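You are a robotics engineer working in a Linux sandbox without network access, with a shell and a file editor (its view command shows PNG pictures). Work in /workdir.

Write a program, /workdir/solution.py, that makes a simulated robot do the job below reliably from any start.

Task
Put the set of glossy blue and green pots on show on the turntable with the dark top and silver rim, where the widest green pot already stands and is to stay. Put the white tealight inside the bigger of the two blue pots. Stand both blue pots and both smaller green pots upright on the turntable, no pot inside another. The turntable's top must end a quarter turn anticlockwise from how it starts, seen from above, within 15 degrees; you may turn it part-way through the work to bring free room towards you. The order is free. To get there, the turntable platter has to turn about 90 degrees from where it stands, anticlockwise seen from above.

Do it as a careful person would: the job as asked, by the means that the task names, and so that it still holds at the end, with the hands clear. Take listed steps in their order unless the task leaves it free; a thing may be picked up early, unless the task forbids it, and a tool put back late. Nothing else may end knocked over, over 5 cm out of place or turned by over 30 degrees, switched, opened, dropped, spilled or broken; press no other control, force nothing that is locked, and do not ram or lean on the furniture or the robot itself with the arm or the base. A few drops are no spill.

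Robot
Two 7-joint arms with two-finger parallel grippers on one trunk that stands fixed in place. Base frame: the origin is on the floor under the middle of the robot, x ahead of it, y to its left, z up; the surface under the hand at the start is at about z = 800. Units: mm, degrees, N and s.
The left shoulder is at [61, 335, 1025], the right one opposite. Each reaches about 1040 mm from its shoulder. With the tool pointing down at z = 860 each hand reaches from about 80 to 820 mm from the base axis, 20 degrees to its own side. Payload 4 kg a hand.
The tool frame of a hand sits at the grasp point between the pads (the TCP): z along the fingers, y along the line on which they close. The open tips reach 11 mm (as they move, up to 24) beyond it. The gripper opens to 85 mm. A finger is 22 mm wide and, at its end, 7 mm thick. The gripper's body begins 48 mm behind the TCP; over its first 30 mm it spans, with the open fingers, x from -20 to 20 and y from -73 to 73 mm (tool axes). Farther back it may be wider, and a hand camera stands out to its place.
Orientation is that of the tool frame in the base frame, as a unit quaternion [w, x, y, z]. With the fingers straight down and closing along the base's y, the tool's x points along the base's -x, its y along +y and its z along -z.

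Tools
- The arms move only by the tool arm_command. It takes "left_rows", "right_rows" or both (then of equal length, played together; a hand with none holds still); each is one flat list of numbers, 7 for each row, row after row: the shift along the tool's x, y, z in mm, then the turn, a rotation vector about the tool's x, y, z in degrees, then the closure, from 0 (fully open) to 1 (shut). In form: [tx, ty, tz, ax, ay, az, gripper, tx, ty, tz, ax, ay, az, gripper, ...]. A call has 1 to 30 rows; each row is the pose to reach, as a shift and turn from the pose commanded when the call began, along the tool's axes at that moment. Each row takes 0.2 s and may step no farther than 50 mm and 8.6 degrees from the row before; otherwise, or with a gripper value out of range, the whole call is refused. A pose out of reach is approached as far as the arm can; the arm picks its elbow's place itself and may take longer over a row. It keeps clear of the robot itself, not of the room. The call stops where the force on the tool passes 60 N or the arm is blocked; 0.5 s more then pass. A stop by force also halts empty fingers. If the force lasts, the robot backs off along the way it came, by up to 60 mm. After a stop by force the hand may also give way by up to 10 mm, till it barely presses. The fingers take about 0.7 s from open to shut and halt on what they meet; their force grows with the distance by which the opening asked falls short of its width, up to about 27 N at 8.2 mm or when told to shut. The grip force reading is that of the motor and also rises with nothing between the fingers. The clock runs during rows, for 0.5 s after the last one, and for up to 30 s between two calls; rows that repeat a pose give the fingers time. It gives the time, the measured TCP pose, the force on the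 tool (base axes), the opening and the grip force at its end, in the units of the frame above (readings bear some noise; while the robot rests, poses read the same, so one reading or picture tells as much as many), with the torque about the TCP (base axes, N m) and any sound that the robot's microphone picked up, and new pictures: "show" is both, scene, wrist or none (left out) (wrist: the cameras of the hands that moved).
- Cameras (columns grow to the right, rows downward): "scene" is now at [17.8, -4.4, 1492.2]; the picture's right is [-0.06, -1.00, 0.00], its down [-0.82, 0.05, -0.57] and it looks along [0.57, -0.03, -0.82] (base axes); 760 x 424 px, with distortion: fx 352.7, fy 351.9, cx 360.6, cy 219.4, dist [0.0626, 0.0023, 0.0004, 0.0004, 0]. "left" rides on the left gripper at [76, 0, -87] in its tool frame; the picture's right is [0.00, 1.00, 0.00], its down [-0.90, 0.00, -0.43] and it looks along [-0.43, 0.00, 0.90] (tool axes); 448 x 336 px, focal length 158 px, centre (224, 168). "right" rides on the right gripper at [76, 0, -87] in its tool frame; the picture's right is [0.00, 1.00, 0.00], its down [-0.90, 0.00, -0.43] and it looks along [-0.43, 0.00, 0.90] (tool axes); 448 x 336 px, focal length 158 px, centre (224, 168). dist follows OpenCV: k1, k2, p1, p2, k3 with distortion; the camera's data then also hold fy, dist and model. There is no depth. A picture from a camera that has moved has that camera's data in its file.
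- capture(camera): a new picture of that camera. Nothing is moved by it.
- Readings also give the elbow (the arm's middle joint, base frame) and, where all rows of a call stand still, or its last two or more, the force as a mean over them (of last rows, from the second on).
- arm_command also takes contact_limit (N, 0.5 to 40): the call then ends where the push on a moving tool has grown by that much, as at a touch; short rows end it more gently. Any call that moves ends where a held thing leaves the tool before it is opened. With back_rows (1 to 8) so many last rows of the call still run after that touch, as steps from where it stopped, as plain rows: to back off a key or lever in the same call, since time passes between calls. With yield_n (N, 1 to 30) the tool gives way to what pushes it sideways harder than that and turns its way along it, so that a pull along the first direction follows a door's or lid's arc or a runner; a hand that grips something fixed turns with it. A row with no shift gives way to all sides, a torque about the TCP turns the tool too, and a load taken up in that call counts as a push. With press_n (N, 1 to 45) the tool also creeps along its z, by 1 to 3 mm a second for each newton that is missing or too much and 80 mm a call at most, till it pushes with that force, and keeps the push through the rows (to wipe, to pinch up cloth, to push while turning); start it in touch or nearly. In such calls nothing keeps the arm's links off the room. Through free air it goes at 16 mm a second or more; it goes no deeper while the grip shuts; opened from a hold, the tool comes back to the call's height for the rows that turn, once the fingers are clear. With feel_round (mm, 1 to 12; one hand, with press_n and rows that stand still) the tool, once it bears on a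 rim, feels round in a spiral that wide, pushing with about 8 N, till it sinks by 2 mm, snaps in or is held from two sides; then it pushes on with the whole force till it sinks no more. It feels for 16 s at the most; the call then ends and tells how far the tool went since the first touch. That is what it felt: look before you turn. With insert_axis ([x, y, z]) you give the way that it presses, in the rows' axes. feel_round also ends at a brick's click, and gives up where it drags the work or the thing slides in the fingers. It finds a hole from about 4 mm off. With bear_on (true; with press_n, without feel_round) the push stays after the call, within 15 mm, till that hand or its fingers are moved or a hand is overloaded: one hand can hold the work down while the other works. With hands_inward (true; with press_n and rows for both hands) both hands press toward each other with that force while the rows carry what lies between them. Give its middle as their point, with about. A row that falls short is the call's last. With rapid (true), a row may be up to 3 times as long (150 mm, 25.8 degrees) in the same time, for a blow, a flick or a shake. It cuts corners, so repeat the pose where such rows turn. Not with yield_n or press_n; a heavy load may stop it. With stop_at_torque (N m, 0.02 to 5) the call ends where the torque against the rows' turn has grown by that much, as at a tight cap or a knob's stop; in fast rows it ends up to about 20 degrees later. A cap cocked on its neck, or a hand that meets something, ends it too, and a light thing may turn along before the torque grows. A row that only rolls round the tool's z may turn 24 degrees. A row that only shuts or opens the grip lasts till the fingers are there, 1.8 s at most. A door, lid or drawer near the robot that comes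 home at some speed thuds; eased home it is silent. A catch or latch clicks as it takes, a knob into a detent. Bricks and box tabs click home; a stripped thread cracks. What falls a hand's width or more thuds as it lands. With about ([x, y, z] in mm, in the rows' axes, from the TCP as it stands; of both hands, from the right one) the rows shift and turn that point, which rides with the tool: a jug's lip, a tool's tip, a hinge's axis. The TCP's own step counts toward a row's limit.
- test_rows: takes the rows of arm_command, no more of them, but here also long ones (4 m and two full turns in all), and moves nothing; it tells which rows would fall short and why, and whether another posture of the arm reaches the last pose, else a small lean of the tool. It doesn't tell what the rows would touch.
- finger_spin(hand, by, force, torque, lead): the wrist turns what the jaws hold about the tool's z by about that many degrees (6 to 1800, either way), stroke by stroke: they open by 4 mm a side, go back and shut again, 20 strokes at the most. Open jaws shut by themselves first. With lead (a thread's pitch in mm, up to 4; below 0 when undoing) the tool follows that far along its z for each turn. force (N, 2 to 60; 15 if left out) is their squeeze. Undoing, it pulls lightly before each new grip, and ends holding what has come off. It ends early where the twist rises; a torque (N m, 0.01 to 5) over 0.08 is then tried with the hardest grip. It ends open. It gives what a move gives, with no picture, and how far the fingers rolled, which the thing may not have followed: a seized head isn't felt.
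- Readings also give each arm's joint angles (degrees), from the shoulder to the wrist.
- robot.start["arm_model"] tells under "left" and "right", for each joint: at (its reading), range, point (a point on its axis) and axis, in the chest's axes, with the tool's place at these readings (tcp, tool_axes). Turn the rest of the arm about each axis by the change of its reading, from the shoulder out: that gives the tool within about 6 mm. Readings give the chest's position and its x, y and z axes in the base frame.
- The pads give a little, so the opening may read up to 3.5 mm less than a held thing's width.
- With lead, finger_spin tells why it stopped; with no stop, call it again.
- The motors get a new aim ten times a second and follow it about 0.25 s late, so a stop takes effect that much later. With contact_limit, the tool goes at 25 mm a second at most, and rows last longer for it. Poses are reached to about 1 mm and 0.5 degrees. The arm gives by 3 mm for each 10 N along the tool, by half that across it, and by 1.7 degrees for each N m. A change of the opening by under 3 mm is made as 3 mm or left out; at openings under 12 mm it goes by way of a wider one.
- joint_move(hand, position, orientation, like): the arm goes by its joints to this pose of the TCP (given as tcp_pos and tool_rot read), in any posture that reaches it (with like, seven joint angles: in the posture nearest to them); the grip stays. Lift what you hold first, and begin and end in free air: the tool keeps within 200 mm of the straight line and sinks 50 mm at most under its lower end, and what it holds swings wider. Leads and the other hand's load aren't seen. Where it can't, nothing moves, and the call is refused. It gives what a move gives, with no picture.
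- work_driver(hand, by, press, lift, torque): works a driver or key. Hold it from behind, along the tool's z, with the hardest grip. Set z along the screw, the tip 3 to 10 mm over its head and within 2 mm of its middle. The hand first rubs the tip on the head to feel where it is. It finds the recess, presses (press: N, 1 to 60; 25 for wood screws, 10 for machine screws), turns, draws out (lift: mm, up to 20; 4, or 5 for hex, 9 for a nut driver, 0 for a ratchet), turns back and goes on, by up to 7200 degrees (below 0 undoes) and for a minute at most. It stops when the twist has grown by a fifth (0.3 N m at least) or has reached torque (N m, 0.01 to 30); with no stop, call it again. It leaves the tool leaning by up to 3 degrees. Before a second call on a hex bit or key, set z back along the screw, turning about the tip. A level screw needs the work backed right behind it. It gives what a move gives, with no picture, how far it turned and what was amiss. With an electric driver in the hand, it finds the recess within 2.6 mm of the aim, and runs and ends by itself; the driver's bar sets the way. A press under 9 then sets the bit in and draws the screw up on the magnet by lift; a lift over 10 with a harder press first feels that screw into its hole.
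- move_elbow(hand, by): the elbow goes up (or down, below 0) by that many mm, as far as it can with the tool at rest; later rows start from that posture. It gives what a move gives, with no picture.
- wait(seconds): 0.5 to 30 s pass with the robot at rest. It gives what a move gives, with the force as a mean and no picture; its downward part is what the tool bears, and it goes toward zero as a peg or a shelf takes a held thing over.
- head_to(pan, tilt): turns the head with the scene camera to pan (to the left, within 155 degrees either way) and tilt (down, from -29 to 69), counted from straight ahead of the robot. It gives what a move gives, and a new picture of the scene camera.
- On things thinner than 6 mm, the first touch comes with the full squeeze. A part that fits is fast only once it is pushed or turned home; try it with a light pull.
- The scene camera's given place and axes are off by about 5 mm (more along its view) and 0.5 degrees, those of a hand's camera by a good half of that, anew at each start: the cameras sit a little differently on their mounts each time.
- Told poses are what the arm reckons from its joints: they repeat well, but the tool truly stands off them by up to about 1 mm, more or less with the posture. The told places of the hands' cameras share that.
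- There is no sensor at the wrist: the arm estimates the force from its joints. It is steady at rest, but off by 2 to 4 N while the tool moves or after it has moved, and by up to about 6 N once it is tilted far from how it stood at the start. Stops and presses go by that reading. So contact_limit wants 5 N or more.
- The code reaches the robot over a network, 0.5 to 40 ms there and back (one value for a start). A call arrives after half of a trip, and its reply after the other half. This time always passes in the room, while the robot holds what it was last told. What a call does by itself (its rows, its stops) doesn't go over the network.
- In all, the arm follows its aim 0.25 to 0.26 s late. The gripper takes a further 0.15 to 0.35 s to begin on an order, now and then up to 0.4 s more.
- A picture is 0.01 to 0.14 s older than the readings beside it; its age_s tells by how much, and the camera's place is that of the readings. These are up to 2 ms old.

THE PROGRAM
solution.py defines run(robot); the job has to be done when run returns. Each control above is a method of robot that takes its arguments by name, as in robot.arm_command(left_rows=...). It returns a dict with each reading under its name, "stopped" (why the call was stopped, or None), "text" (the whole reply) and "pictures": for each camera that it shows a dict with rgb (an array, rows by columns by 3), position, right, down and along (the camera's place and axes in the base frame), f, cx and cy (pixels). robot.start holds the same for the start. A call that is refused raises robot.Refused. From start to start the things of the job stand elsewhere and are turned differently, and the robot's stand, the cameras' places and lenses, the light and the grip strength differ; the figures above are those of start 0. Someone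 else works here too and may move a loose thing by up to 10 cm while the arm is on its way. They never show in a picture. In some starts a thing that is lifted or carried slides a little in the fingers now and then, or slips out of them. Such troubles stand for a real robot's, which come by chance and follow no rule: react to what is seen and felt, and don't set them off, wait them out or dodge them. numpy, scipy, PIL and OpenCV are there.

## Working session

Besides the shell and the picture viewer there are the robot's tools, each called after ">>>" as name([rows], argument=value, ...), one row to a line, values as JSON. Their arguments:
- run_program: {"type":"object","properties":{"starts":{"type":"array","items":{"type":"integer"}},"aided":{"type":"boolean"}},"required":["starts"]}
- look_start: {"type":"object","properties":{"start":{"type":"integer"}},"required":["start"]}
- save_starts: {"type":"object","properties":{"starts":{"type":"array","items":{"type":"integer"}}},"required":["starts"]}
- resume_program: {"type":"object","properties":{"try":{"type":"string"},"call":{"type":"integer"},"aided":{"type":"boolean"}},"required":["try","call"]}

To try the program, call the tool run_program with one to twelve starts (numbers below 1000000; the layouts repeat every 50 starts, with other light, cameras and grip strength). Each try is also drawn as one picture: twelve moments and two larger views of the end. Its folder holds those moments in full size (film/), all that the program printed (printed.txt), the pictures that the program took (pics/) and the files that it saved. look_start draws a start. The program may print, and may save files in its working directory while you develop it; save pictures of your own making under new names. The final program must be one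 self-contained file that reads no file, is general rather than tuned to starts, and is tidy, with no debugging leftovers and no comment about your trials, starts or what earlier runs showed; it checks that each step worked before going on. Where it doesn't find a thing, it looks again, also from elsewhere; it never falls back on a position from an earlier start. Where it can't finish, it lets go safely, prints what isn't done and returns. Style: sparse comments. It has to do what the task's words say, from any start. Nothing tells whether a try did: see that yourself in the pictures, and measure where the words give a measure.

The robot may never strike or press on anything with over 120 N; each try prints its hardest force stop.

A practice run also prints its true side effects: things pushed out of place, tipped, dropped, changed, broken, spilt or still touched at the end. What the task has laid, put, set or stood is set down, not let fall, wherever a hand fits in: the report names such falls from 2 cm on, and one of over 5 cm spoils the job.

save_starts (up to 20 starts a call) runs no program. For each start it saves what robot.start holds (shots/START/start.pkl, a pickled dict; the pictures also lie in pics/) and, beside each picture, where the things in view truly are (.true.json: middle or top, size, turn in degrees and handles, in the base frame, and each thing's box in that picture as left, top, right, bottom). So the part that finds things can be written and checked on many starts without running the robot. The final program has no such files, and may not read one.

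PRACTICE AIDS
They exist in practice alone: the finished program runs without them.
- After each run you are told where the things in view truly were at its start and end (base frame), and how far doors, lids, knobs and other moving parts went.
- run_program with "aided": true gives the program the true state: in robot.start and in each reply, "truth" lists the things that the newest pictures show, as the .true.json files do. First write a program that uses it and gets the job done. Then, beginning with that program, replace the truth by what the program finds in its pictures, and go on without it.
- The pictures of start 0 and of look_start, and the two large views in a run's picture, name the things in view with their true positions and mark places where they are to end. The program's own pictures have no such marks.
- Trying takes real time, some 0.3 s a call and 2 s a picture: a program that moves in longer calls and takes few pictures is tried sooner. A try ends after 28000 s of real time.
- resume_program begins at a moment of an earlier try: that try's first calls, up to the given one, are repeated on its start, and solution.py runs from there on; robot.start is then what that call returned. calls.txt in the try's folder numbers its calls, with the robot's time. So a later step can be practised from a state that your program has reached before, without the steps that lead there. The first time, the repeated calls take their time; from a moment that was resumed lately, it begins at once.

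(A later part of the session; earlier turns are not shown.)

```bash
cd /workdir; cat src/c_motion.py
```

```text
# ------------------------------------------------------------------ motion

OPEN = 85.2
SAFE_HEIGHT = DECK + 160.0
TOUCH = 6.0
Plan = namedtuple("Plan", "score hand joints route")


def interpolate(waypoints, stride, swing=6.5):
    """The poses between waypoints, the first one left out; also for many routes at once."""
    stops, legs = np.moveaxis(waypoints, -2, 0), []
    for a, b in zip(stops, stops[1:]):
        steps = max(np.linalg.norm((b - a)[..., :3], axis=-1).max() / stride,
                    np.abs(b - a)[..., 3:].sum(-1).max() / swing)
        legs.append(np.linspace(a, b, int(steps) + 2, axis=-2)[..., 1:, :])
    return np.concatenate(legs, -2)


class Body:
    """The robot with its newest readings."""

    def __init__(self, robot):
        self.robot, self.readings = robot, dict(robot.start)
        self.hands = [Hand(self, side) for side in ("left", "right")]

    def call(self, control, **arguments):
        try:
            reply = getattr(self.robot, control)(**arguments)
        except self.robot.Refused as refusal:
            raise Declined(f"{control} was refused: {refusal}") from refusal
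        self.readings.update(reply)
        return reply

    def other(self, hand):
        return self.hands[hand is self.hands[0]]

    def overview(self, picture=None):
        picture = picture or self.call("capture", camera="scene")["pictures"]["scene"]
        view = View(picture, picture["position"], np.array([picture[k] for k in ("right", "down", "along")]).T)
        for hand in self.hands:
            view.hide_balls(hand.spine, 62.0)
            hand.hide_from(view, hand_parts(hand.opening))
        return view


class Hand:
    """One arm with its gripper and camera."""

    def __init__(self, body, side):
        self.body, self.side = body, side
        self.chain = Chain(body.readings, side)
        self.pose, self.closure = None, 0.0
        self.brightest, self.mount = 0.0, (CAMERA_PLACE, CAMERA_AXES)
        self.rest = self.spine

    def reading(self, name):
        return np.array(self.body.readings[f"{self.side}_{name}"], float)

    @property
    def position(self):
        return self.reading("tcp_pos")

    @property
    def tool(self):
        return Rotation.from_quat(np.roll(self.reading("tool_rot"), -1)).as_matrix()

    @property
    def opening(self):
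        return float(self.reading("gripper_width"))

    @property
    def joints(self):
        return np.radians(self.reading("joint angles"))

    @property
    def spine(self):
        return self.chain.spine(self.joints)[0]

    def outward(self, place):
        return bearing(place[..., :2] - self.chain.shoulder[:2])

    def overhead(self, poses):
        """Poses at a safe height above these, drawn in towards the shoulder where they are far."""
        high = raised(poses, np.maximum(poses[..., 2], SAFE_HEIGHT))
        offset = self.chain.wrist(high) - self.chain.shoulder
        allowed = np.sqrt(np.maximum(660 ** 2 - offset[..., 2:] ** 2, 0))
        excess = np.maximum(np.linalg.norm(offset[..., :2], axis=-1, keepdims=True) - allowed, 0)
        return shifted(high, -excess * unit(offset[..., :2]))

    def hide_from(self, view, parts):
        for low, high, outline in parts:
            view.hide_hull(self.position + np.array([(x, y, z) for x in (low, high) for y, z in outline]) @ self.tool.T)

    def look(self, picture=None):
        picture = picture or self.body.call("capture", camera=self.side)["pictures"][self.side]
        view = View(picture, CAMERA_PLACE, CAMERA_AXES)
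        if self.opening > OPEN - 0.7:
            self.brightest = np.maximum(self.brightest, np.minimum(view.grey, 1))
            self.mount = calibrate(view, self.brightest)
        view.position, view.axes = self.position + self.tool @ self.mount[0], self.tool @ self.mount[1]
        self.hide_from(view, hand_parts(self.opening)[:5])
        view.hide_balls(self.body.other(self).spine, 70.0)
        return view

    def rows(self, poses):
        shifts = (poses[:, :3] - self.position) @ self.tool
        turns = Rotation.from_matrix(self.tool.T @ axes(poses)).as_rotvec(degrees=True)
        return {f"{self.side}_rows": np.c_[shifts, turns, np.full(len(poses), self.closure)].ravel().tolist()}

    def misses(self, poses):
        """How far the hand is from each pose, a degree counting as 2 mm."""
        turn = Rotation.from_matrix(self.tool.T @ axes(poses)).magnitude()
        return np.linalg.norm(poses[..., :3] - self.position, axis=-1) + 2 * np.degrees(turn)

    def can_follow(self, waypoints):
        path = interpolate(np.array([self.pose, *waypoints]), 2000, 45)
        reply = self.body.call("test_rows", **self.rows(path))
        return not any("fall short" in key and value for key, value in reply.items())

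    def swing(self, target, joints):
        quaternion = np.roll(Rotation.from_matrix(axes(target)).as_quat(), 1)
        self.pose = None
        reply = self.body.call("joint_move", hand=self.side, position=target[:3].tolist(),
                               orientation=quaternion.tolist(), like=np.degrees(joints).tolist())
        if reply["stopped"] or self.misses(target) > 15:
            raise Setback(f"the {self.side} arm did not get to its place")
        self.pose = target

    def follow(self, waypoints, stride, **options):
        """Moves through the waypoints; tells why it stopped early, if it did."""
        path = interpolate(np.array([self.pose, *waypoints]), stride)
        for part in np.array_split(path, (len(path) + 29) // 30):
            stopped = self.body.call("arm_command", **self.rows(part), **options)["stopped"]
            self.pose = part[-1]
            if stopped or self.misses(part[-1]) > 10:
                self.pose = np.r_[self.position, part[np.argmin(self.misses(part)), 3:]]
                return stopped or "the arm fell short"
        return None

    def move(self, *waypoints, stride=40.0, **options):
        stopped = self.follow(waypoints, stride, **options)
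        if stopped:
            raise Setback(stopped)

    def feel_down(self, z):
        """Lowers the hand gently until it meets something or is at z; tells whether it met something."""
        return self.follow([raised(self.pose, z)], 1.8, contact_limit=TOUCH) is not None

    def lower(self, z):
        """Lowers the load until it bears on something, which should be with the hand at about z."""
        if self.pose[2] > z + 25:
            self.follow([raised(self.pose, z + 20)], 5, contact_limit=1.5 * TOUCH)
        for _ in range(4):
            before = self.position[2]
            self.feel_down(z - 8)
            if self.position[2] < z + 3 or self.position[2] > before - 4:
                break

    def grip(self, opening):
        self.closure = float(np.clip(1 - opening / OPEN, 0, 1))
        self.body.call("arm_command", **{f"{self.side}_rows": [0.0] * 6 + [self.closure]})

    def holds(self, name):
        return self.closure == 1 and -9 < self.opening - 2 * KINDS[name].radius < 7

    def plans(self, routes, field, load=None):
        """Postures for the best of the routes. load is (waypoint of the grasp, radius of the thing)."""
        chain = self.chain
        span = np.linalg.norm(chain.wrist(routes) - chain.shoulder, axis=-1)
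        routes = routes[((span > 255) & (span < 722)).all(1)][:2500]
        if not len(routes):
            return []
        rough = self.room(routes[:, 1:], field, None, 5) if routes.shape[1] > 1 else np.zeros(len(routes))
        routes = np.repeat(routes[np.argsort(-np.minimum(rough, 25), kind="stable")[:500]], 4, 0)
        swivel = RANDOM.uniform(-70, 70, len(routes))
        first, miss = chain.posture(routes[:, 0], swivel, np.resize([1, 1, 1, -1], len(routes)))
        usable = (miss < 2) & (chain.margin(first) > 5)
        routes, first = routes[usable], first[usable]
        if not len(routes):
            return []
        ease = self.ease(routes, first, field)
        effort = (0.02 * np.abs(np.diff(routes[..., 3], axis=1)).sum(1)
                  + 0.004 * np.linalg.norm(np.diff(routes[..., :3], axis=1), axis=2).sum(1)
                  + 0.3 * np.abs(first - self.joints).sum(1))
        best = [k for k in np.argsort(effort - ease)[:120] if ease[k] > -np.inf]
        if not best:
            return []
        room = self.room(routes[best], field, load, 1)
        return [Plan(min(gap, 25) + ease[k] - effort[k], self, first[k], routes[k])
                for k, gap in zip(best, room) if gap > 3]

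    def room(self, routes, field, load, thinning):
        """The least distance that the hand and its load keep from other things along each route."""
        grasp, radius = load or (routes.shape[1], None)
        stretches = [(routes[:, :grasp + 1], hand_points(OPEN))]
        if load:
            stretches.append((routes[:, grasp:], hand_points(min(2 * radius + 12, OPEN))))
        least = np.inf
        for stops, points in stretches:
            path = interpolate(stops, 35, 14) if thinning == 1 and stops.shape[1] > 1 else stops
            places = path[..., None, :3] + points[::thinning] @ np.swapaxes(axes(path), -1, -2)
            least = np.minimum(least, distance_at(field, places).min((1, 2)))
        if load:
            least = np.minimum(least, distance_at(field, path[..., :3]).min(1) - radius + 15)
        return least

    def ease(self, routes, joints, field):
        """Plays the routes through: how well the arm keeps off its limits, the robot and the table."""
        chain, other = self.chain, self.body.other(self).rest[::2]
        path = interpolate(routes, 55, 12) if routes.shape[1] > 1 else routes
        margin = elbow = gap = np.full(len(routes), np.inf)
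        for step in range(path.shape[1]):
            joints, miss = chain.follow(joints, path[:, step])
            margin = np.minimum(margin, np.where(miss < 130, chain.margin(joints), 0))
            if step % 3 == 0 or step == path.shape[1] - 1:
                spine = chain.spine(joints)
                arm, hand = spine[:, 12::2], spine[:, 26::2]
                elbow = np.minimum(elbow, spine[:, 17, 2])
                gap = np.min([gap, np.linalg.norm(arm[..., :2], axis=-1).min(1) - 140,
                              np.linalg.norm(arm[:, :, None] - other, axis=-1).min((1, 2)) - 130,
                              np.linalg.norm(hand[:, :, None] - spine[:, None, 4:13:2], axis=-1).min((1, 2)) - 125,
                              distance_at(field, spine[:, 14:28]).min(1) - 55], 0)
        score = 0.6 * np.minimum(margin, 25) + 0.05 * np.minimum(elbow - 1250, 0) + 0.2 * np.minimum(gap, 60)
        return np.where((margin > 4) & (elbow > 1000) & (gap > 0), score, -np.inf)
```

```bash
cd /workdir; cat src/d_job.py; cat src/z_dev.py src/y_tip.py; cat build.sh dv.sh
```

```text
# --------------------------------------------------------------------- job

# Where each pot is to stand: degrees round the platter from the wide pot.
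BERTHS = {BIG: 251.0, "middle green pot": 186.0, "small blue pot": 126.0, "small green pot": 68.0}
BERTH_RADIUS = 86.0
BENCH_DEPTH = 660.0
TEALIGHT_GRASP = 31.0
TEALIGHT_RELEASE = 66.0
SAMPLES = 6000
ATTEMPTS = 8


class NoWay(Setback):
    """No arm can follow any of the routes."""


class Changed(Setback):
    """A thing is not as the route was laid for."""


def anywhere(low, high):
    return RANDOM.uniform(low, high, SAMPLES)


def grasp_pose(name, place, heading, lean):
    """The pads take a thing by its widest part, their lowest corner just clear of what it stands on."""
    kind = KINDS[name]
    at = pose(at_height(place, place[..., 2] + kind.waist), heading, lean)
    inset = np.minimum((kind.waist - 3.5) / np.abs(towards(at[..., 4])).sum(-1, keepdims=True), 11)
    tool = axes(at)
    return shifted(at, (11 - inset) * tool[..., 0] - (tip_reach(2 * kind.radius) - inset) * tool[..., 2])


def foot_under(name, grasp, z):
    return at_height(grasp[:3] - grasp_pose(name, np.zeros(3), *grasp[3:5])[:3], z)


class Job:
    """places holds where things stand; shown, the pots on the platter, in its frame at the start."""

    def __init__(self, robot):
        self.body = Body(robot)
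        self.places, self.shown, self.upright = {}, {}, {}
        self.middles, self.decoys, self.trail = [], [], []
        self.middle = self.load = None
        self.clutter = np.full(CELLS.shape[:3], 200.0)
        self.turn, self.lit = 0.0, False

    @property
    def front(self):
        return self.middle[0] - BENCH_DEPTH

    def on_deck(self, offsets):
        return at_height(self.middle + turned(offsets, self.turn), DECK)

    # ---- planning

    def rings(self, ignore=()):
        rings = [Ring(place, 0, KINDS[name].radius + 1, place[2], place[2] + KINDS[name].height)
                 for name, place in self.places.items() if name not in ignore]
        if self.middle is not None:
            rings.append(Ring(self.middle, 0, 96, TABLE, TABLE + 45))
            if "platter" not in ignore:
                rings += [Ring(self.middle, 0, DECK_RADIUS, DECK - 26, DECK - 22),
                          Ring(self.middle, DECK_RADIUS, DECK_RADIUS + 4, DECK - DECK_THICKNESS, DECK)]
        return rings

    def obstacles(self, ignore=()):
        return np.min([self.clutter] + [ring_distance(ring) for ring in self.rings(ignore)], 0)

    def deck_room(self, name, spots):
        """The gap that the pot would leave to the others on the turntable, at each spot."""
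        gaps = [length(spots - self.places[other]) - KINDS[other].radius for other in self.shown if other != name]
        return np.min(gaps, 0) - KINDS[name].radius

    def begin(self, routes_for, ignore=(), load=None, hands=None):
        """Brings a hand to the start of the best route that it can follow, the other hand parked."""
        field = self.obstacles(ignore)
        plans = [plan for hand in hands or self.body.hands for plan in hand.plans(routes_for(hand), field, load)]
        for plan in sorted(plans, key=lambda p: -p.score)[:30:3]:
            if not hands:
                self.park(self.body.other(plan.hand))
            try:
                plan.hand.swing(plan.route[0], plan.joints)
            except Declined:
                continue
            if len(plan.route) == 1 or plan.hand.can_follow(plan.route[1:]):
                return plan.hand, plan.route
        raise NoWay("no arm has a clear way")

    def visit(self, pose_for, hands=None):
        return self.begin(lambda hand: np.tile(pose_for(hand), (25, 1, 1)), hands=hands)[0]

    def park(self, hand):
        side = np.sign(hand.chain.shoulder[1])
        spot = pose((330, 620 * side, SAFE_HEIGHT + 80), 10 * side, 25)
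        if hand.misses(spot) > 15:
            self.visit(lambda _: spot, [hand])
            hand.rest = hand.spine

    def vantage(self, hand):
        heading = hand.outward(self.middle)
        return pose(at_height(self.middle - 235 * towards(heading), SAFE_HEIGHT), heading, 45)

    # ---- looking

    def survey(self, first_views):
        """Finds the turntable and every thing of the job, looking from more places while one is missing."""
        for hand in self.body.hands:
            self.park(hand)
        views = [self.body.overview(), *(hand.look() for hand in self.body.hands), *first_views]
        if not self.middles:
            self.middle = find_deck(views[0])
        self.inspect(self.visit(self.vantage).look(), [WIDE])
        if WIDE not in self.shown and WIDE not in self.tour([WIDE]):
            raise Setback("the wide green pot is not to be seen")
        lookouts = [(-150, 20), (150, -20), (-480, -10), (480, 10), (0, 0)]
        while not self.take_stock(views) and lookouts:
            y, heading = lookouts.pop(0)
            spot = pose((max(self.front + 230, 380), y, SAFE_HEIGHT), heading, 30)
            with suppress(NoWay):
                views.append(self.visit(lambda _: spot).look())
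        self.clutter = clutter_distance(views, self.front + 15, self.middle[0] + 150, self.rings())
        if missing := [name for name in POTS if name not in self.places]:
            self.tour(missing)
        if BIG in self.places and not self.lit and (self.decoys or TEALIGHT not in self.places):
            self.peek(BIG)

    def take_stock(self, views):
        """Notes where the loose things stand on the table; tells whether all were found."""
        low, high = (self.front - 20, -760), (self.middle[0] - 150, 760)

        def misled(place):
            return sum(length(place - decoy) < 35 for decoy in self.decoys)

        self.places = {name: self.places[name] for name in self.shown}
        self.places.update(find_pots(views, [name for name in POTS if name not in self.shown], low, high))
        if not self.lit:
            likely = [place for place, score in find_tealights(views, low, high)
                      if score > 0.25 and all(length(place - pot) > 35 for pot in self.places.values())]
            if likely:
                self.places[TEALIGHT] = min(likely, key=misled)
            if not likely or misled(self.places[TEALIGHT]):
                return False
        return all(name in self.places for name in POTS)

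    def tour(self, missing=()):
        """Looks at the turntable from both sides; gives the pots that were seen."""
        seen = set()
        for hand in self.body.hands:
            self.park(self.body.other(hand))
            seen.update(self.inspect(self.visit(self.vantage, [hand]).look(), missing))
        return seen

    def inspect(self, view, missing=()):
        """Measures the turntable's place and looks over its top; gives the pots that were seen."""
        middle, quality = fit_deck(view, self.middle)
        if quality < 0.18:
            self.middles = []
            raise Setback("the turntable is not to be seen")
        self.middles = [middle] + [old for old in self.middles if length(old - middle) < 15]
        self.middle = np.median(self.middles, 0)
        return self.spot_pots(view, missing)

    def spot_pots(self, view, missing=()):
        """Finds the pots on the turntable, and its turn where two or more of them agree on that."""
        searches = [(name, self.on_deck(offset), 0.58) for name, offset in self.shown.items()]
        searches += [(name, None, 0.65) for name in (*self.shown, *missing)]
        seen = {}
        for name, near, least in searches:
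            if name not in seen:
                fit = find_on_deck(view, name, self.middle, near, seen)
                if fit.quality >= least:
                    seen[name] = fit.place
        offsets = {name: place[:2] - self.middle for name, place in seen.items()}
        known = [name for name in seen if name in self.shown]

        def turn_of(names):
            total = sum(complex(*offsets[n]) * complex(*turned(self.shown[n], self.turn)).conjugate() for n in names)
            return self.turn + np.angle(total, deg=True)

        def agreeing(turn):
            return [name for name in known if length(turned(self.shown[name], turn) - offsets[name]) < 14]

        steady = max((agreeing(turn) for turn in (self.turn, *(turn_of([name]) for name in known))), key=len)
        if len(steady) > 1:
            self.turn = turn_of(steady)
        for name in set(seen) - set(agreeing(self.turn)):
            self.shown[name] = turned(offsets[name], -self.turn)
            self.upright.pop(name, None)
        self.places.update({name: self.on_deck(offset) for name, offset in self.shown.items()})
        return seen

    def locate(self, view, name):
        """The fit of a thing in a close view, searched for round its last place; None if it is not there."""
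        place = self.places[name]
        if name == TEALIGHT:
            fits = (fit_tealight(view, place, slack) for slack in (20, 130))
            return next((fit for fit in fits if fit.quality >= 0.45), None)

        def fit_near(near):
            return fit_big_pot(view, near) if name == BIG else fit_pot([view], name, near, None)

        best = fit_near(place)
        if best.quality < 0.55:
            others = [p for other, p in self.places.items() if other != name]
            for blob, _ in pot_blobs(view, KINDS[name].colour, place[2] + KINDS[name].waist):
                blob = at_height(blob, place[2])
                if length(blob - place) < 150 and all(length(blob - p) > 35 for p in others):
                    best = max(best, fit_near(blob), key=lambda fit: fit.quality)
        return best if best.quality >= 0.55 else None

    def sight(self, view, name):
        """Corrects a thing's place from a close view; gives the fit and how far off it was."""
        fit = self.locate(view, name)
        if fit is None:
            raise Setback(f"the {name} is not where it was")
        off = length(fit.place - self.places[name])
        self.places[name] = fit.place
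        if fit.place[2] == DECK:
            self.shown[name] = turned(fit.place[:2] - self.middle, -self.turn)
        return fit, off

    def examine(self, view, name):
        """Notes whether a pot is upright and whether the tealight is in it; tells whether that is news."""
        before = self.upright.get(name, True), self.lit
        holding = holds_tealight(view, self.places[name]) if name == BIG else None
        glaze = mouth_glaze(view, name, self.places[name])
        if holding is not None:
            self.lit = holding
        if holding or glaze is not None:
            self.upright[name] = bool(holding or glaze < 0.77)
        if self.lit:
            self.places.pop(TEALIGHT, None)
        return before != (self.upright.get(name, True), self.lit)

    def peek(self, name):
        """Looks into a pot from above."""
        place = self.places[name]

        def routes_for(hand):
            heading, lean = hand.outward(place) + anywhere(-60, 60), anywhere(10, 60)
            camera = pose(at_height(place[:2] - 45 * towards(heading), place[2] + 250), heading, lean)
            close = shifted(camera, -axes(camera) @ CAMERA_PLACE)
            return np.stack([hand.overhead(close), close], 1)[:300]

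        hand, route = self.begin(routes_for)
        hand.move(route[1])
        view = hand.look()
        hand.move(route[0])
        self.sight(view, name)
        self.examine(view, name)

    # ---- handling

    def pick(self, hand, name, route):
        planned = self.places[name]
        hand.move(route[1])
        view = hand.look()
        if name == TEALIGHT and self.locate(view, name) is None:
            self.decoys.append(planned)
        for attempt in range(6):
            _, off = self.sight(view, name)
            if length(self.places[name] - planned) > 22:
                raise Changed(f"the {name} has been moved")
            grasp = shifted(route[2], self.places[name] - planned)
            if attempt and off < 3.5:
                hand.move(grasp, stride=5, contact_limit=1.5 * TOUCH)
                view = hand.look()
                if self.sight(view, name)[1] < 6:
                    break
            hand.move(backed(grasp, 55))
            view = hand.look()
        else:
            raise Setback(f"the {name} could not be lined up")
        if name != TEALIGHT and self.examine(view, name):
            raise Changed(f"the {name} is not as it was")
        hand.grip(0)
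        if not hand.holds(name):
            hand.grip(OPEN)
            raise Setback(f"the {name} is not in the grip")
        self.load, self.trail = name, []
        self.shown.pop(name, None)
        self.upright.pop(name, None)

    def convey(self, hand, *waypoints):
        for waypoint in waypoints:
            self.trail.append(hand.pose)
            stopped = hand.follow([waypoint], 30)
            if stopped or not hand.holds(self.load):
                raise Setback(stopped or f"the {self.load} has slipped")

    def carry(self, name, leans, endings_for):
        """Picks a thing up and takes it to the start of an ending; gives the hand and that ending."""
        start = self.places[name]

        def routes_for(hand):
            grasp = grasp_pose(name, start, hand.outward(start) + anywhere(-170, 170), anywhere(*leans))
            hover, lift = backed(grasp, 90), shifted(grasp, RANDOM.choice([80, 80, 200], (SAMPLES, 1)) * UP)
            return np.stack([hand.overhead(hover), hover, grasp, lift, *endings_for(hand, grasp)], 1)

        hand, route = self.begin(routes_for, [name], (2, KINDS[name].radius))
        self.pick(hand, name, route)
        self.convey(hand, raised(hand.pose, route[3, 2]), route[4])
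        return hand, route[4:]

    def set_down(self, hand, release, z):
        name = self.load
        self.trail.append(hand.pose)
        hand.lower(release[2])
        if not hand.holds(name):
            raise Setback(f"the {name} has slipped")
        if hand.position[2] > release[2] + 16:
            raise Setback(f"something is in the way of the {name}")
        self.let_go(hand)
        self.places[name] = foot_under(name, release, z)

    def let_go(self, hand):
        hand.grip(hand.opening + 15)
        self.load = None
        hand.move(backed(hand.pose, 65), stride=20)
        hand.grip(OPEN)

    # ---- the steps

    def put_aside(self, name):
        """Moves a thing to a free part of the table that both arms reach.

        An overturned pot is tipped past its side on the way, so that it rocks on to its foot.
        """
        kind, tipping = KINDS[name], self.upright.get(name) is False
        width = 330 if tipping else 200
        spots = at_height(np.c_[anywhere(max(self.front + 130, 330), 500), anywhere(-width, width)], TABLE)
        room = distance_at(self.obstacles(), spots + 24 * UP)
        spots = spots[room >= min(np.percentile(room, 80), kind.radius + 75)]

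        def endings_for(hand, grasp):
            spot = RANDOM.choice(spots, SAMPLES)
< truncated lines 341-416 >
...= fit_pot(views, BIG, fit.place, fit.yaw, True, 6.0)
            outward = hand.outward(fit.place)
            heading = hand.pose[3] + wrap(2 * (fit.yaw + MOUTH_AXIS + 90 - hand.pose[3])) / 2
            if abs(heading - outward) > 125:
                heading -= 180 * np.sign(heading - outward)
            over = pose(at_height(fit.place[:2] + turned(MOUTH_MIDDLE, fit.yaw), TABLE + 98), heading)
            if len(views) > 1 and length(over[:3] - hand.position) < 3 and abs(heading - hand.pose[3]) < 8:
                self.convey(hand, over)
                return shifted(raised(over, TABLE + 110), -65 * towards(heading))
            if not hand.can_follow([over, raised(over, TABLE + TEALIGHT_RELEASE)]):
                raise NoWay("the hand cannot get over the big blue pot")
            self.convey(hand, raised(over, hand.pose[2]), over)
        raise Setback("the tealight could not be lined up with the pot")

    def show(self, name):
        """Stands a pot on the turntable, at its berth or else in any free place."""
        offsets = square(90, 3.0)
        offsets = offsets[(length(offsets) <= BERTH_RADIUS + 2) & (self.deck_room(name, self.on_deck(offsets)) > 14)]
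        if not len(offsets):
            raise Setback("there is no room on the turntable")
        berth = BERTH_RADIUS * towards(bearing(self.shown[WIDE]) + BERTHS[name])
        spots = self.on_deck(offsets[np.argsort(length(offsets - berth))])

        def endings_for(spots, hand, grasp):
            spot = RANDOM.choice(spots, SAMPLES)
            release = grasp_pose(name, spot, hand.outward(spot) + anywhere(-45, 45), grasp[:, 4])
            over, way, offset = shifted(release, 62 * UP), towards(release[:, 3]), spot[:, :2] - self.middle
            along = (way * offset).sum(1)
            via = shifted(over, -way * (along + np.sqrt(along ** 2 + 215 ** 2 - length(offset) ** 2))[:, None])
            return via, over, release, backed(release, 65), np.tile(self.vantage(hand), (SAMPLES, 1))

        try:
            hand, ending = self.carry(name, (28, 60), partial(endings_for, spots[:1]))
        except NoWay:
            hand, ending = self.carry(name, (28, 60), partial(endings_for, spots))
        _, over, release, _, leave = ending
        view = hand.look()
        view.hide_balls(backed(hand.pose, -9)[None, :3], KINDS[name].radius + 8)
        self.spot_pots(view)
        if (self.deck_room(name, foot_under(name, release, DECK)) < 5
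                or hand.room(ending[None], self.obstacles([name]), (0, KINDS[name].radius), 1) < 0):
            raise Changed(f"the place for the {name} is no longer free")
        self.convey(hand, over)
        self.set_down(hand, release, DECK)
        view = hand.look()
        self.sight(view, name)
        self.examine(view, name)
        hand.move(leave)
        self.inspect(hand.look())

    def turn_platter(self):
        """Pinches the platter's rim with a level hand and leads it round in strokes."""
        angle = wrap(QUARTER - self.turn)
        count = int(abs(angle) / 50) + 1
        stroke = angle / count

        def at_rim(where, roll, gap=0.0, z=DECK - 6):
            return pose(at_height(self.middle + (DECK_RADIUS + 3 + gap) * towards(where), z), where - 180, 90, roll)

        def routes_for(_):
            first, roll = anywhere(150, 210) - stroke / 2, RANDOM.choice([-90, 90], SAMPLES)
            arc = [at_rim(first + t * stroke, roll) for t in (0, 0.5, 1)]
            stops = [at_rim(first, roll, 60), *arc, at_rim(first + stroke, roll, 60)] * count
            routes = np.stack([at_rim(first, roll, 130, SAFE_HEIGHT + 40), at_rim(first, roll, 60, DECK + 40), *stops,
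                               at_rim(first + stroke, roll, 130, SAFE_HEIGHT + 40)], 1)
            free = np.ones(SAMPLES, bool)
            for k, (name, offset) in itertools.product(range(count), self.shown.items()):
                tip = (DECK_RADIUS - 20) * towards(first - self.turn - k * stroke)
                free &= length(tip - offset) > KINDS[name].radius + 18
            return routes[free]

        hand, route = self.begin(routes_for, ["platter", *self.shown])
        first, roll = route[2, 3] + 180, route[2, 5]
        hand.grip(48)
        hand.move(route[1])
        for _ in range(count):
            hand.move(at_rim(first, roll, 60), at_rim(first, roll, 35))
            hand.move(at_rim(first, roll), stride=5, contact_limit=1.5 * TOUCH)
            hand.grip(0)
            if not 6 < hand.opening < 17:
                raise Setback("the platter's rim is not in the grip")
            stopped = hand.follow(at_rim(first + stroke * np.r_[0.01, 0.04:0.97:0.046, 0.99, 1], roll), 40)
            self.turn += hand.pose[3] + 180 - first
            hand.grip(48)
            if stopped:
                raise Setback(stopped)
            hand.move(at_rim(first + stroke, roll, 60), stride=20)
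        hand.move(route[-1])
        hand.grip(OPEN)
        self.inspect(self.visit(self.vantage).look())

    def check(self):
        """A pot that shows on the turntable from neither side is searched for anew."""
        lost = set(self.shown) - self.tour() - {WIDE}
        for name in lost:
            del self.shown[name], self.places[name]
        if lost:
            raise Setback("not seen on the turntable: " + ", ".join(sorted(lost)))

    # ---- the whole

    def open_steps(self):
        """What is left to do, in order: (wording, things needed, action)."""
        def steps_for(names, wording, action):
            return [(wording.format(name), [name], partial(action, name)) for name in names]

        def showing(names):
            unshown = [name for name in names if name not in self.shown or length(self.shown[name]) > DECK_RADIUS - 25]
            return steps_for(unshown, "stand the {} on the turntable", self.show)

        steps = steps_for([name for name in POTS if name in self.shown and name not in self.upright],
                          "look into the {}", self.peek)
        steps += steps_for([name for name in POTS if self.upright.get(name) is False],
                           "set the {} upright", self.put_aside)
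        if not self.lit:
            steps.append(("put the tealight into the big blue pot", [TEALIGHT, BIG], self.light))
        steps += showing(list(BERTHS)[:2])
        if abs(wrap(self.turn - QUARTER)) > 7:
            steps.append(("turn the platter a quarter turn", [], self.turn_platter))
        return steps + showing(list(BERTHS)[2:])

    def withdraw(self):
        """Puts a load back where it came from, lets go and lifts the hands clear."""
        for hand in self.body.hands:
            if hand.pose is None or hand.position[2] > SAFE_HEIGHT - 10 and hand.closure == 0:
                continue
            if self.load and hand.closure == 1:
                hand.grip(0)
                if hand.opening > 8:
                    hand.follow([*self.trail[:0:-1], shifted(self.trail[0], 45 * UP)], 30)
                    hand.lower(self.trail[0][2])
                self.load = None
            if hand.closure == 1:
                hand.grip(hand.opening + 20)
            hand.follow([backed(hand.pose, 60)], 20)
            hand.grip(OPEN)
            hand.follow([hand.overhead(hand.pose)], 40)

    def work(self):
        pictures = self.body.readings["pictures"]
        first_views = [self.body.overview(pictures["scene"]), *(h.look(pictures[h.side]) for h in self.body.hands)]
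        tries, surveyed, checked = Counter(), False, False
        while tries["setback"] < 4 * ATTEMPTS:
            try:
                self.withdraw()
                if not surveyed:
                    self.survey(() if tries else first_views)
                    surveyed = True
                steps = [step for step in self.open_steps() if tries[step[0]] < ATTEMPTS]
                if steps:
                    wording, needed, action = steps[0]
                    tries[wording] += 1
                    checked = False
                    if missing := [name for name in needed if name not in self.places]:
                        raise Setback(f"the {missing[0]} was not found")
                    action()
                elif checked:
                    return
                else:
                    self.check()
                    checked = True
            except Setback as setback:
                print(f"Looking again: {setback}.")
                tries["setback"] += 1
                surveyed &= isinstance(setback, Changed)


def run(robot):
    job = Job(robot)
    try:
        job.work()
    finally:
        with suppress(Setback):
            job.withdraw()
            for hand in job.body.hands:
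                job.park(hand)
    left = [wording for wording, _, _ in job.open_steps()]
    print("Not done: " + "; ".join(left) + "." if left else f"Done; the platter has turned {job.turn:.0f} degrees.")


# ---- development wrapper
import pickle, time, traceback
_LOG = dict(shots=[], calls=[])
_OUT = open('dev.txt', 'w'); _print = print
def print(*a):
    _print(*a, file=_OUT, flush=True)
    if not str(a[0]).startswith('  '): _print(f't{_now[0]:.0f}', *a)
_now = [0.0]
def _f(v, k=1): return np.round(np.asarray(v, float), k).tolist()
class _Proxy:
    def __init__(s, robot):
        s._r = robot; s.start = robot.start; s.Refused = robot.Refused; s.n = 0; s.last = dict(robot.start); s.truth = None
        _LOG['start'] = {k: v for k, v in robot.start.items()}
    def __getattr__(s, name):
        def f(**kw):
            s.n += 1
            try: r = getattr(s._r, name)(**kw)
            except s._r.Refused as e:
                print(f'  #{s.n} {name} REFUSED {e}'); raise
            s.last.update(r); _now[0] = s.last['time_s']
            rec = {k: v for k, v in r.items() if k not in ('pictures', 'text')}
            _LOG['calls'].append((s.n, name, kw, rec))
            if name == 'capture':
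                cam = kw['camera']; d = dict(r['pictures'][cam]); d.update(cam=cam, truth=r.get('truth'), n=s.n, tag=f'#{s.n}')
                for h in ('left', 'right'):
                    d[h + '_pose'] = (np.array(s.last[h + '_tcp_pos']), Rotation.from_quat(np.roll(s.last[h + '_tool_rot'], -1)).as_matrix())
                    d[h + '_w'] = s.last[h + '_gripper_width']; d[h + '_q'] = s.last[h + '_joint angles']
                _LOG['shots'].append(d); s.truth = r.get('truth')
                print(f'  #{s.n} shot {len(_LOG["shots"]) - 1} {cam}')
            elif name == 'test_rows':
                if any('fall short' in k for k in r): print(f'  #{s.n} test', r['text'][:260])
            else:
                h = kw.get('hand') or ('left' if 'left_rows' in kw else 'right')
                print(f"  #{s.n} {name[:5]} {h[0]} t{s.last['time_s']:.0f} p{_f(s.last[h + '_tcp_pos'])} w{s.last[h + '_gripper_width']} el{s.last[h + '_elbow'][2]:.0f} J{np.round(s.last[h + '_joint angles']).astype(int).tolist()} F{s.last[h + '_force']}", ('STOP ' + r['stopped'][:110]) if r['stopped'] else '', {k: v for k, v in r.items() if 'sound' in k or 'heard' in k} or '')
            return r
        return f
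def _truth(job):
    tr = job.body.robot.truth
    T = {}
    for t in ((tr['things'] if isinstance(tr, dict) else tr) or []):
        n = t['name']
        if n == 'small round pot': n = 'middle green pot' if max(t['size']) > 60 else 'small blue pot'
        T[{'large round pot': BIG, 'slant-mouthed pot': 'small green pot', 'wide round pot': WIDE, 'turntable platter': 'tt'}.get(n, n)] = t
    return T
def _spy(cls, name, after):
    old = getattr(cls, name)
    def new(self, *a, **k):
        t0 = time.process_time(); out = old(self, *a, **k); after(self, out, time.process_time() - t0, *a, **k); return out
    setattr(cls, name, new)
def _a_locate(job, fit, dt, view, name):
    t = _truth(job).get(name); _LOG['shots'][-1].setdefault('wanted', []).append((name, None if fit is None else tuple(fit)))
    print('   locate', name, None if fit is None else (_f(fit.place), round(float(fit.quality), 2), fit.yaw and round(float(fit.yaw)),
          'err', t and _f(fit.place[:2] - t['centre'][:2]), t and t.get('yaw'), 'up', name != TEALIGHT and _f(mouth_glaze(view, name, fit.place) or -1, 2)))
def _a_inspect(job, seen, dt, view, missing=()):
    T = _truth(job); _LOG['shots'][-1]['inspect'] = dict(middle=job.middle, seen=seen, shown=dict(job.shown), turn=job.turn)
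    print('   inspect', _f(job.middle), 'err', 'tt' in T and _f(job.middles[0] - T['tt']['centre'][:2]), 'turn', round(job.turn, 1), {n[:9]: n in T and _f(o[:2] - T[n]['centre'][:2], 0) for n, o in seen.items()})
def _a_plans(hand, plans, dt, routes, field, load=None):
    if routes.shape[1] > 1: print('   plans', hand.side, len(plans), plans and round(max(p.score for p in plans), 1), f'{dt:.1f}s')
def _a_begin(job, out, dt, routes_for, ignore=(), load=None, hands=None):
    hand, route = out
    if len(route) > 1: print('   route', hand.side, list(ignore), 'room', _f(hand.room(route[None], job.obstacles(ignore), load, 1)), [np.round(r).astype(int).tolist() for r in (route[[2, -3]] if len(route) > 2 else route)])
_spy(Job, 'locate', _a_locate); _spy(Job, 'spot_pots', _a_inspect); _spy(Hand, 'plans', _a_plans); _spy(Job, 'begin', _a_begin)
_spy(Job, 'survey', lambda job, out, dt, *a: print('   survey', {n: _f(p) for n, p in job.places.items()}, f'{dt:.1f}s'))
_fod = find_on_deck
def find_on_deck(view, name, middle, near, taken):
    fit = _fod(view, name, middle, near, taken)
    if near is None or fit.quality < 0.62: print('   deckfit', name, near is None and 'all', _f(fit.place), _f(fit.quality, 2))
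    return fit
_run = run
def run(robot):
    try: _run(_Proxy(robot))
    except Exception: print('CRASH', traceback.format_exc())
    finally:
        for d in _LOG['shots']: d['rgb'] = cv2.imencode('.png', d['rgb'])[1]
        pickle.dump(_LOG, open('log.pkl', 'wb')); _OUT.close()

# ---- practice hook: overturn pots first
_todo = list(POTS); _steps = Job.open_steps
def _tip(job, name):
    _todo.remove(name); ex = job.examine; job.examine = lambda *a: False; job.upright[name] = False
    print('tipping on purpose', name)
    try: job.put_aside(name)
    finally: del job.examine; job.upright.pop(name, None)
def _open(job):
    for name in _todo:
        if name in job.places and name not in job.shown and (name != BIG or job.lit): return [('tip ' + name, [name], partial(_tip, job, name))]
    return _steps(job)
Job.open_steps = _open
#!/bin/bash
cd /workdir; cat src/a_base.py src/b_vision.py src/c_motion.py src/d_job.py > final.py
if [ "$1" = final ]; then cp final.py solution.py; else cat final.py src/z_dev.py > solution.py; fi
python3 -c "import ast;ast.parse(open('solution.py').read())" && wc -l solution.py
sed -e 's/ J\[[^]]*\]//' -e 's/STOP stopped in \(row [0-9]*\) ([a-z]* hand): the force on the tool changed.*/TOUCH \1/' -e 's/np.float32//' -e 's/arm_c //' -e 's/\.0\b//g' -e 's/, /,/g' /workdir/runs/$1*/dev.txt | cut -c1-${2:-220}
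```

```bash
cd /workdir; sed -n 338,420p src/d_job.py; echo ------; sed -n 104,145p src/b_vision.py; ls runs | tail -30; cat tr.py off.py
```

```text
        def endings_for(hand, grasp):
            spot = RANDOM.choice(spots, SAMPLES)
            if tipping:
                release = grasp_pose(name, spot + (kind.radius - kind.waist) * UP, grasp[:, 3] + anywhere(-180, 180), -47)
            else:
                release = grasp_pose(name, spot, hand.outward(spot) + anywhere(-45, 45), grasp[:, 4])
            back = backed(release, 65)
            return shifted(release, 80 * UP), release, back, hand.overhead(back)

        leans = (58, 61) if tipping else (28, 60) if name in self.shown else (15, 45)
        hand, (_, release, _, leave) = self.carry(name, leans, endings_for)
        self.set_down(hand, release, TABLE)
        if not tipping:
            self.sight(hand.look(), name)
        hand.move(leave)
        if tipping:
            self.peek(name)

    def light(self):
        """Puts the tealight into the big pot, first making room for an upright hand if need be."""
        try:
            if BIG in self.shown:
                raise NoWay("the big blue pot is out of an upright hand's reach")
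            self.insert_tealight()
        except NoWay:
            self.withdraw()
            self.put_aside(max((TEALIGHT, BIG), key=lambda name: length(self.places[name] - (420, 0, TABLE))))

    def insert_tealight(self):
        tealight, pot = self.places[TEALIGHT], self.places[BIG]

        def routes_for(hand):
            grasp = pose(tealight + TEALIGHT_GRASP * UP, hand.outward(tealight) + anywhere(-120, 120))
            inside = pose(pot + TEALIGHT_RELEASE * UP, hand.outward(pot) + anywhere(-40, 40))
            hover, over = raised(grasp, TABLE + 110), raised(inside, TABLE + 110)
            aside = shifted(over, -65 * towards(over[:, 3]))
            return np.stack([hand.overhead(hover), hover, grasp, hover, aside, over, inside, over], 1)

        hand, route = self.begin(routes_for, [TEALIGHT, BIG], (2, KINDS[TEALIGHT].radius))
        self.pick(hand, TEALIGHT, route)
        self.convey(hand, raised(hand.pose, route[3, 2]), route[4])
        aside = self.line_up(hand)
        self.trail.append(hand.pose)
        if hand.feel_down(TABLE + TEALIGHT_RELEASE) and hand.position[2] > TABLE + TEALIGHT_RELEASE + 3:
            raise Setback("the fingers met the pot's rim")
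        # The mouth leaves the fingers little room to open: if the tealight stays, try a little higher.
        for spread in (4.2, 6.0, 9.0):
            hand.grip(hand.opening + spread)
            hand.grip(24)
            if hand.opening < 31:
                break
            hand.grip(0)
            hand.move(shifted(hand.pose, 5 * UP))
        else:
            raise Setback("the tealight does not leave the fingers")
        self.load = None
        hand.move(raised(hand.pose, aside[2]), stride=12)
        hand.grip(OPEN)
        hand.move(aside)
        view = hand.look()
        hand.move(hand.overhead(aside))
        self.sight(view, BIG)
        self.examine(view, BIG)
        if not self.lit:
            raise Setback("the tealight is not in the pot")

    def line_up(self, hand):
        """Brings the held tealight over the big pot, the fingers along the long way of its mouth."""
        views = []
        for attempt in range(7):
            view = hand.look()
            view.hide_balls(hand.position[None] + 22 * hand.tool[:, 2], 22.0)
            fit, off = self.sight(view, BIG)
            if attempt == 0 and self.examine(view, BIG) or fit.yaw is None:
                raise Changed("the big blue pot is not as it was")
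            views = [*views[-2:], view] if off < 4 else [view]
            if len(views) > 1:
                fit = fit_pot(views, BIG, fit.place, fit.yaw, True, 6.0)
            outward = hand.outward(fit.place)
            heading = hand.pose[3] + wrap(2 * (fit.yaw + MOUTH_AXIS + 90 - hand.pose[3])) / 2
            if abs(heading - outward) > 125:
                heading -= 180 * np.sign(heading - outward)
------
    shifts = np.stack(np.mgrid[-7:7.1:0.7, -7:7.1:0.7, -11:11.1:1.0], -1).reshape(-1, 3)
    pixels = lens.project(points - shifts[:, None])
    rise = sample(brightest, pixels + 1.5 * normals) - sample(brightest, pixels - 1.5 * normals)
    score = np.clip(rise, 0, 0.4).sum(1) - 0.1 * ((shifts / spread[:3]) ** 2).sum(1)
    error = np.r_[shifts[np.argmax(score)], 0, 0, 0]

    def outline(e):
        lens.position, lens.axes = mount_from(e)
        return lens.project(points)

    for span in (3.0, 2.5, 2.0, 2.0):
        pixels = outline(error)
        offset, fall, _ = find_edges(lens, -brightest, pixels, normals, span)
        rows = np.array([((outline(error + 0.1 * p) - pixels) * normals).sum(1) / 0.1 for p in np.eye(6)])
        weights = np.clip(fall / 0.25 - 0.3, 0, 1) / (1 + (offset / (0.4 * span)) ** 2) ** 2
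        error += np.linalg.solve((rows * weights) @ rows.T + np.diag(0.6 / spread ** 2),
                                 rows @ (weights * offset) - 0.6 * error / spread ** 2)
    return mount_from(error)


Fit = namedtuple("Fit", "place yaw quality")
COMPASS = towards(np.arange(0, 360, 7.5))


def fit_pot(views, name, place, yaw=0.0, free_yaw=False, slack=14.0):
    """Fits a pot's outline, and the big pot's rim, to the views, starting near place."""
    surface = pot_surface(name)
    body, rim = surface.reshape(-1, 3), surface[-1] - 1.6 * unit(surface[-1] * (1, 1, 0))
    with_rim = name == BIG and yaw is not None
    if name == BIG and yaw is None:
        body = at_height(COMPASS * np.linalg.norm(surface[..., :2], axis=2).mean(1)[:, None, None],
                         surface[..., 2].mean(1)[:, None]).reshape(-1, 3)
    state = np.array([place[0], place[1], yaw or 0.0, 0.0])
    probes = np.diag([1.0, 1.0, 2.0, 0.0])[:3]
    stiffness = np.diag([0.02, 0.02, 0.02 if free_yaw else 1e6, 6.0])

    def pixels(view, points, s):
        return view.project(turned(points, s[2]) + (s[0], s[1], place[2]))

    for reach in (slack, 0.6 * slack, 5.0, 3.5, 3.0, 3.0):
        rows, misses, weights, hits = [], [], [], []
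        for view in views:
002_start1
004_start0
005_start0
006_start11
007_start11
008_start11
009_start11
010_start11
011_start0
012_start1
012_start11
012_start2
012_start3
012_start4
012_start5
013_start5
014_start5
015_start1
015_start5
015_start6
015_start7
016_start10
016_start8
016_start9
import sys
exec(open('off.py').read())
from lib0 import things
L=loadlog(sys.argv[1]+'/' if False else sys.argv[1]); last={}
for i,d in enumerate(L['shots']):
    tr=d['truth']; tr=tr['things'] if isinstance(tr,dict) else tr
    for t in tr or []:
        n=t['name']
        if not('pot' in n or 'tealight' in n or n=='turntable base'): continue
        if n=='small round pot': n='green' if max(t['size'])>60 else 'sblue'
        k=np.array([*t['centre'],t.get('tilt',0)],float)
        if n not in last or np.abs(k-last[n]).max()>6: print(i,d['tag'],n[:7],k.astype(int).tolist(),t.get('yaw'),end=' | '); last[n]=k
print()
import pickle,json
exec(open('/workdir/src/a_base.py').read()); exec(open('/workdir/src/b_vision.py').read())
from dump import truth
from sheet import sheet
np.set_printoptions(linewidth=200,suppress=True,precision=2)
NM={'tea':TEALIGHT,'bblue':BIG,'sblue':'small blue pot','green':'middle green pot','slant':'small green pot','wide':WIDE}
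def q2R(q): return Rotation.from_quat([q[1],q[2],q[3],q[0]]).as_matrix()
def mkview(pic,p=None,R=None,mount=None,w=85.):
    if p is None: return View(pic,pic['position'],np.array([pic['right'],pic['down'],pic['along']]).T)
    v=View(pic,p+R@mount[0],R@mount[1])
    for lo,hi,o in hand_parts(w)[:5]:
        v.hide_hull(p+np.array([(x,y,z) for x in(lo,hi) for y,z in o])@R.T)
    return v
def errof(m): return np.r_[m[0]-CAMERA_PLACE,Rotation.from_matrix(m[1]@CAMERA_AXES.T).as_rotvec(degrees=True)]
def calib(pics): return calibrate(View(pics[0],CAMERA_PLACE,CAMERA_AXES),np.minimum(np.max([View(p,CAMERA_PLACE,CAMERA_AXES).grey for p in pics],0),1))
def start_views(s):
    d=pickle.load(open(f'shots/{s}/start.pkl','rb')); V=[mkview(d['pictures']['scene'])]
    C={h:Chain(d,h) for h in('left','right')}
    for h in C:
        pic=d['pictures'][h]; V.append(mkview(pic,np.array(d[h+'_tcp_pos']),q2R(d[h+'_tool_rot']),calib([pic])))
    for h in C:
        sp=C[h].spine(np.radians(d[h+'_joint angles']))[0]; V[0].hide_balls(sp,np.full(len(sp),62.))
        for lo,hi,o in hand_parts(85): V[0].hide_hull(np.array(d[h+'_tcp_pos'])+np.array([(x,y,z) for x in(lo,hi) for y,z in o])@q2R(d[h+'_tool_rot']).T)
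    return d,V
import glob
def loadlog(run):
    L=pickle.load(open(sorted(glob.glob(f'/workdir/runs/{run}*/log.pkl'),key=len)[0],'rb'))
    for d in L['shots']:
        if d['rgb'].ndim<3: d['rgb']=cv2.imdecode(d['rgb'],1)
    return L
def tthings(d):
    tr=d['truth']; T={}
    for t in ((tr['things'] if isinstance(tr,dict) else tr) or []):
        n=t['name']
        if n=='small round pot': n='middle green pot' if max(t['size'])>60 else 'small blue pot'
        T[{'large round pot':BIG,'slant-mouthed pot':'small green pot','wide round pot':WIDE,'turntable platter':'tt'}.get(n,n)]=t
    return T
def runviews(run):
    L=loadlog(run); M={h:calib([d for d in L['shots'] if d['cam']==h and d[h+'_w']>84.4]) for h in('left','right')}
    for i,d in enumerate(L['shots']):
        h=d['cam']
        if h!='scene': yield i,d,mkview(d,*d[h+'_pose'],M[h],d[h+'_w']),tthings(d)
def runs(pat): return sorted(p.split('/')[-2] for q in pat.split() for p in glob.glob(f'/workdir/runs/{q}*/log.pkl'))
```

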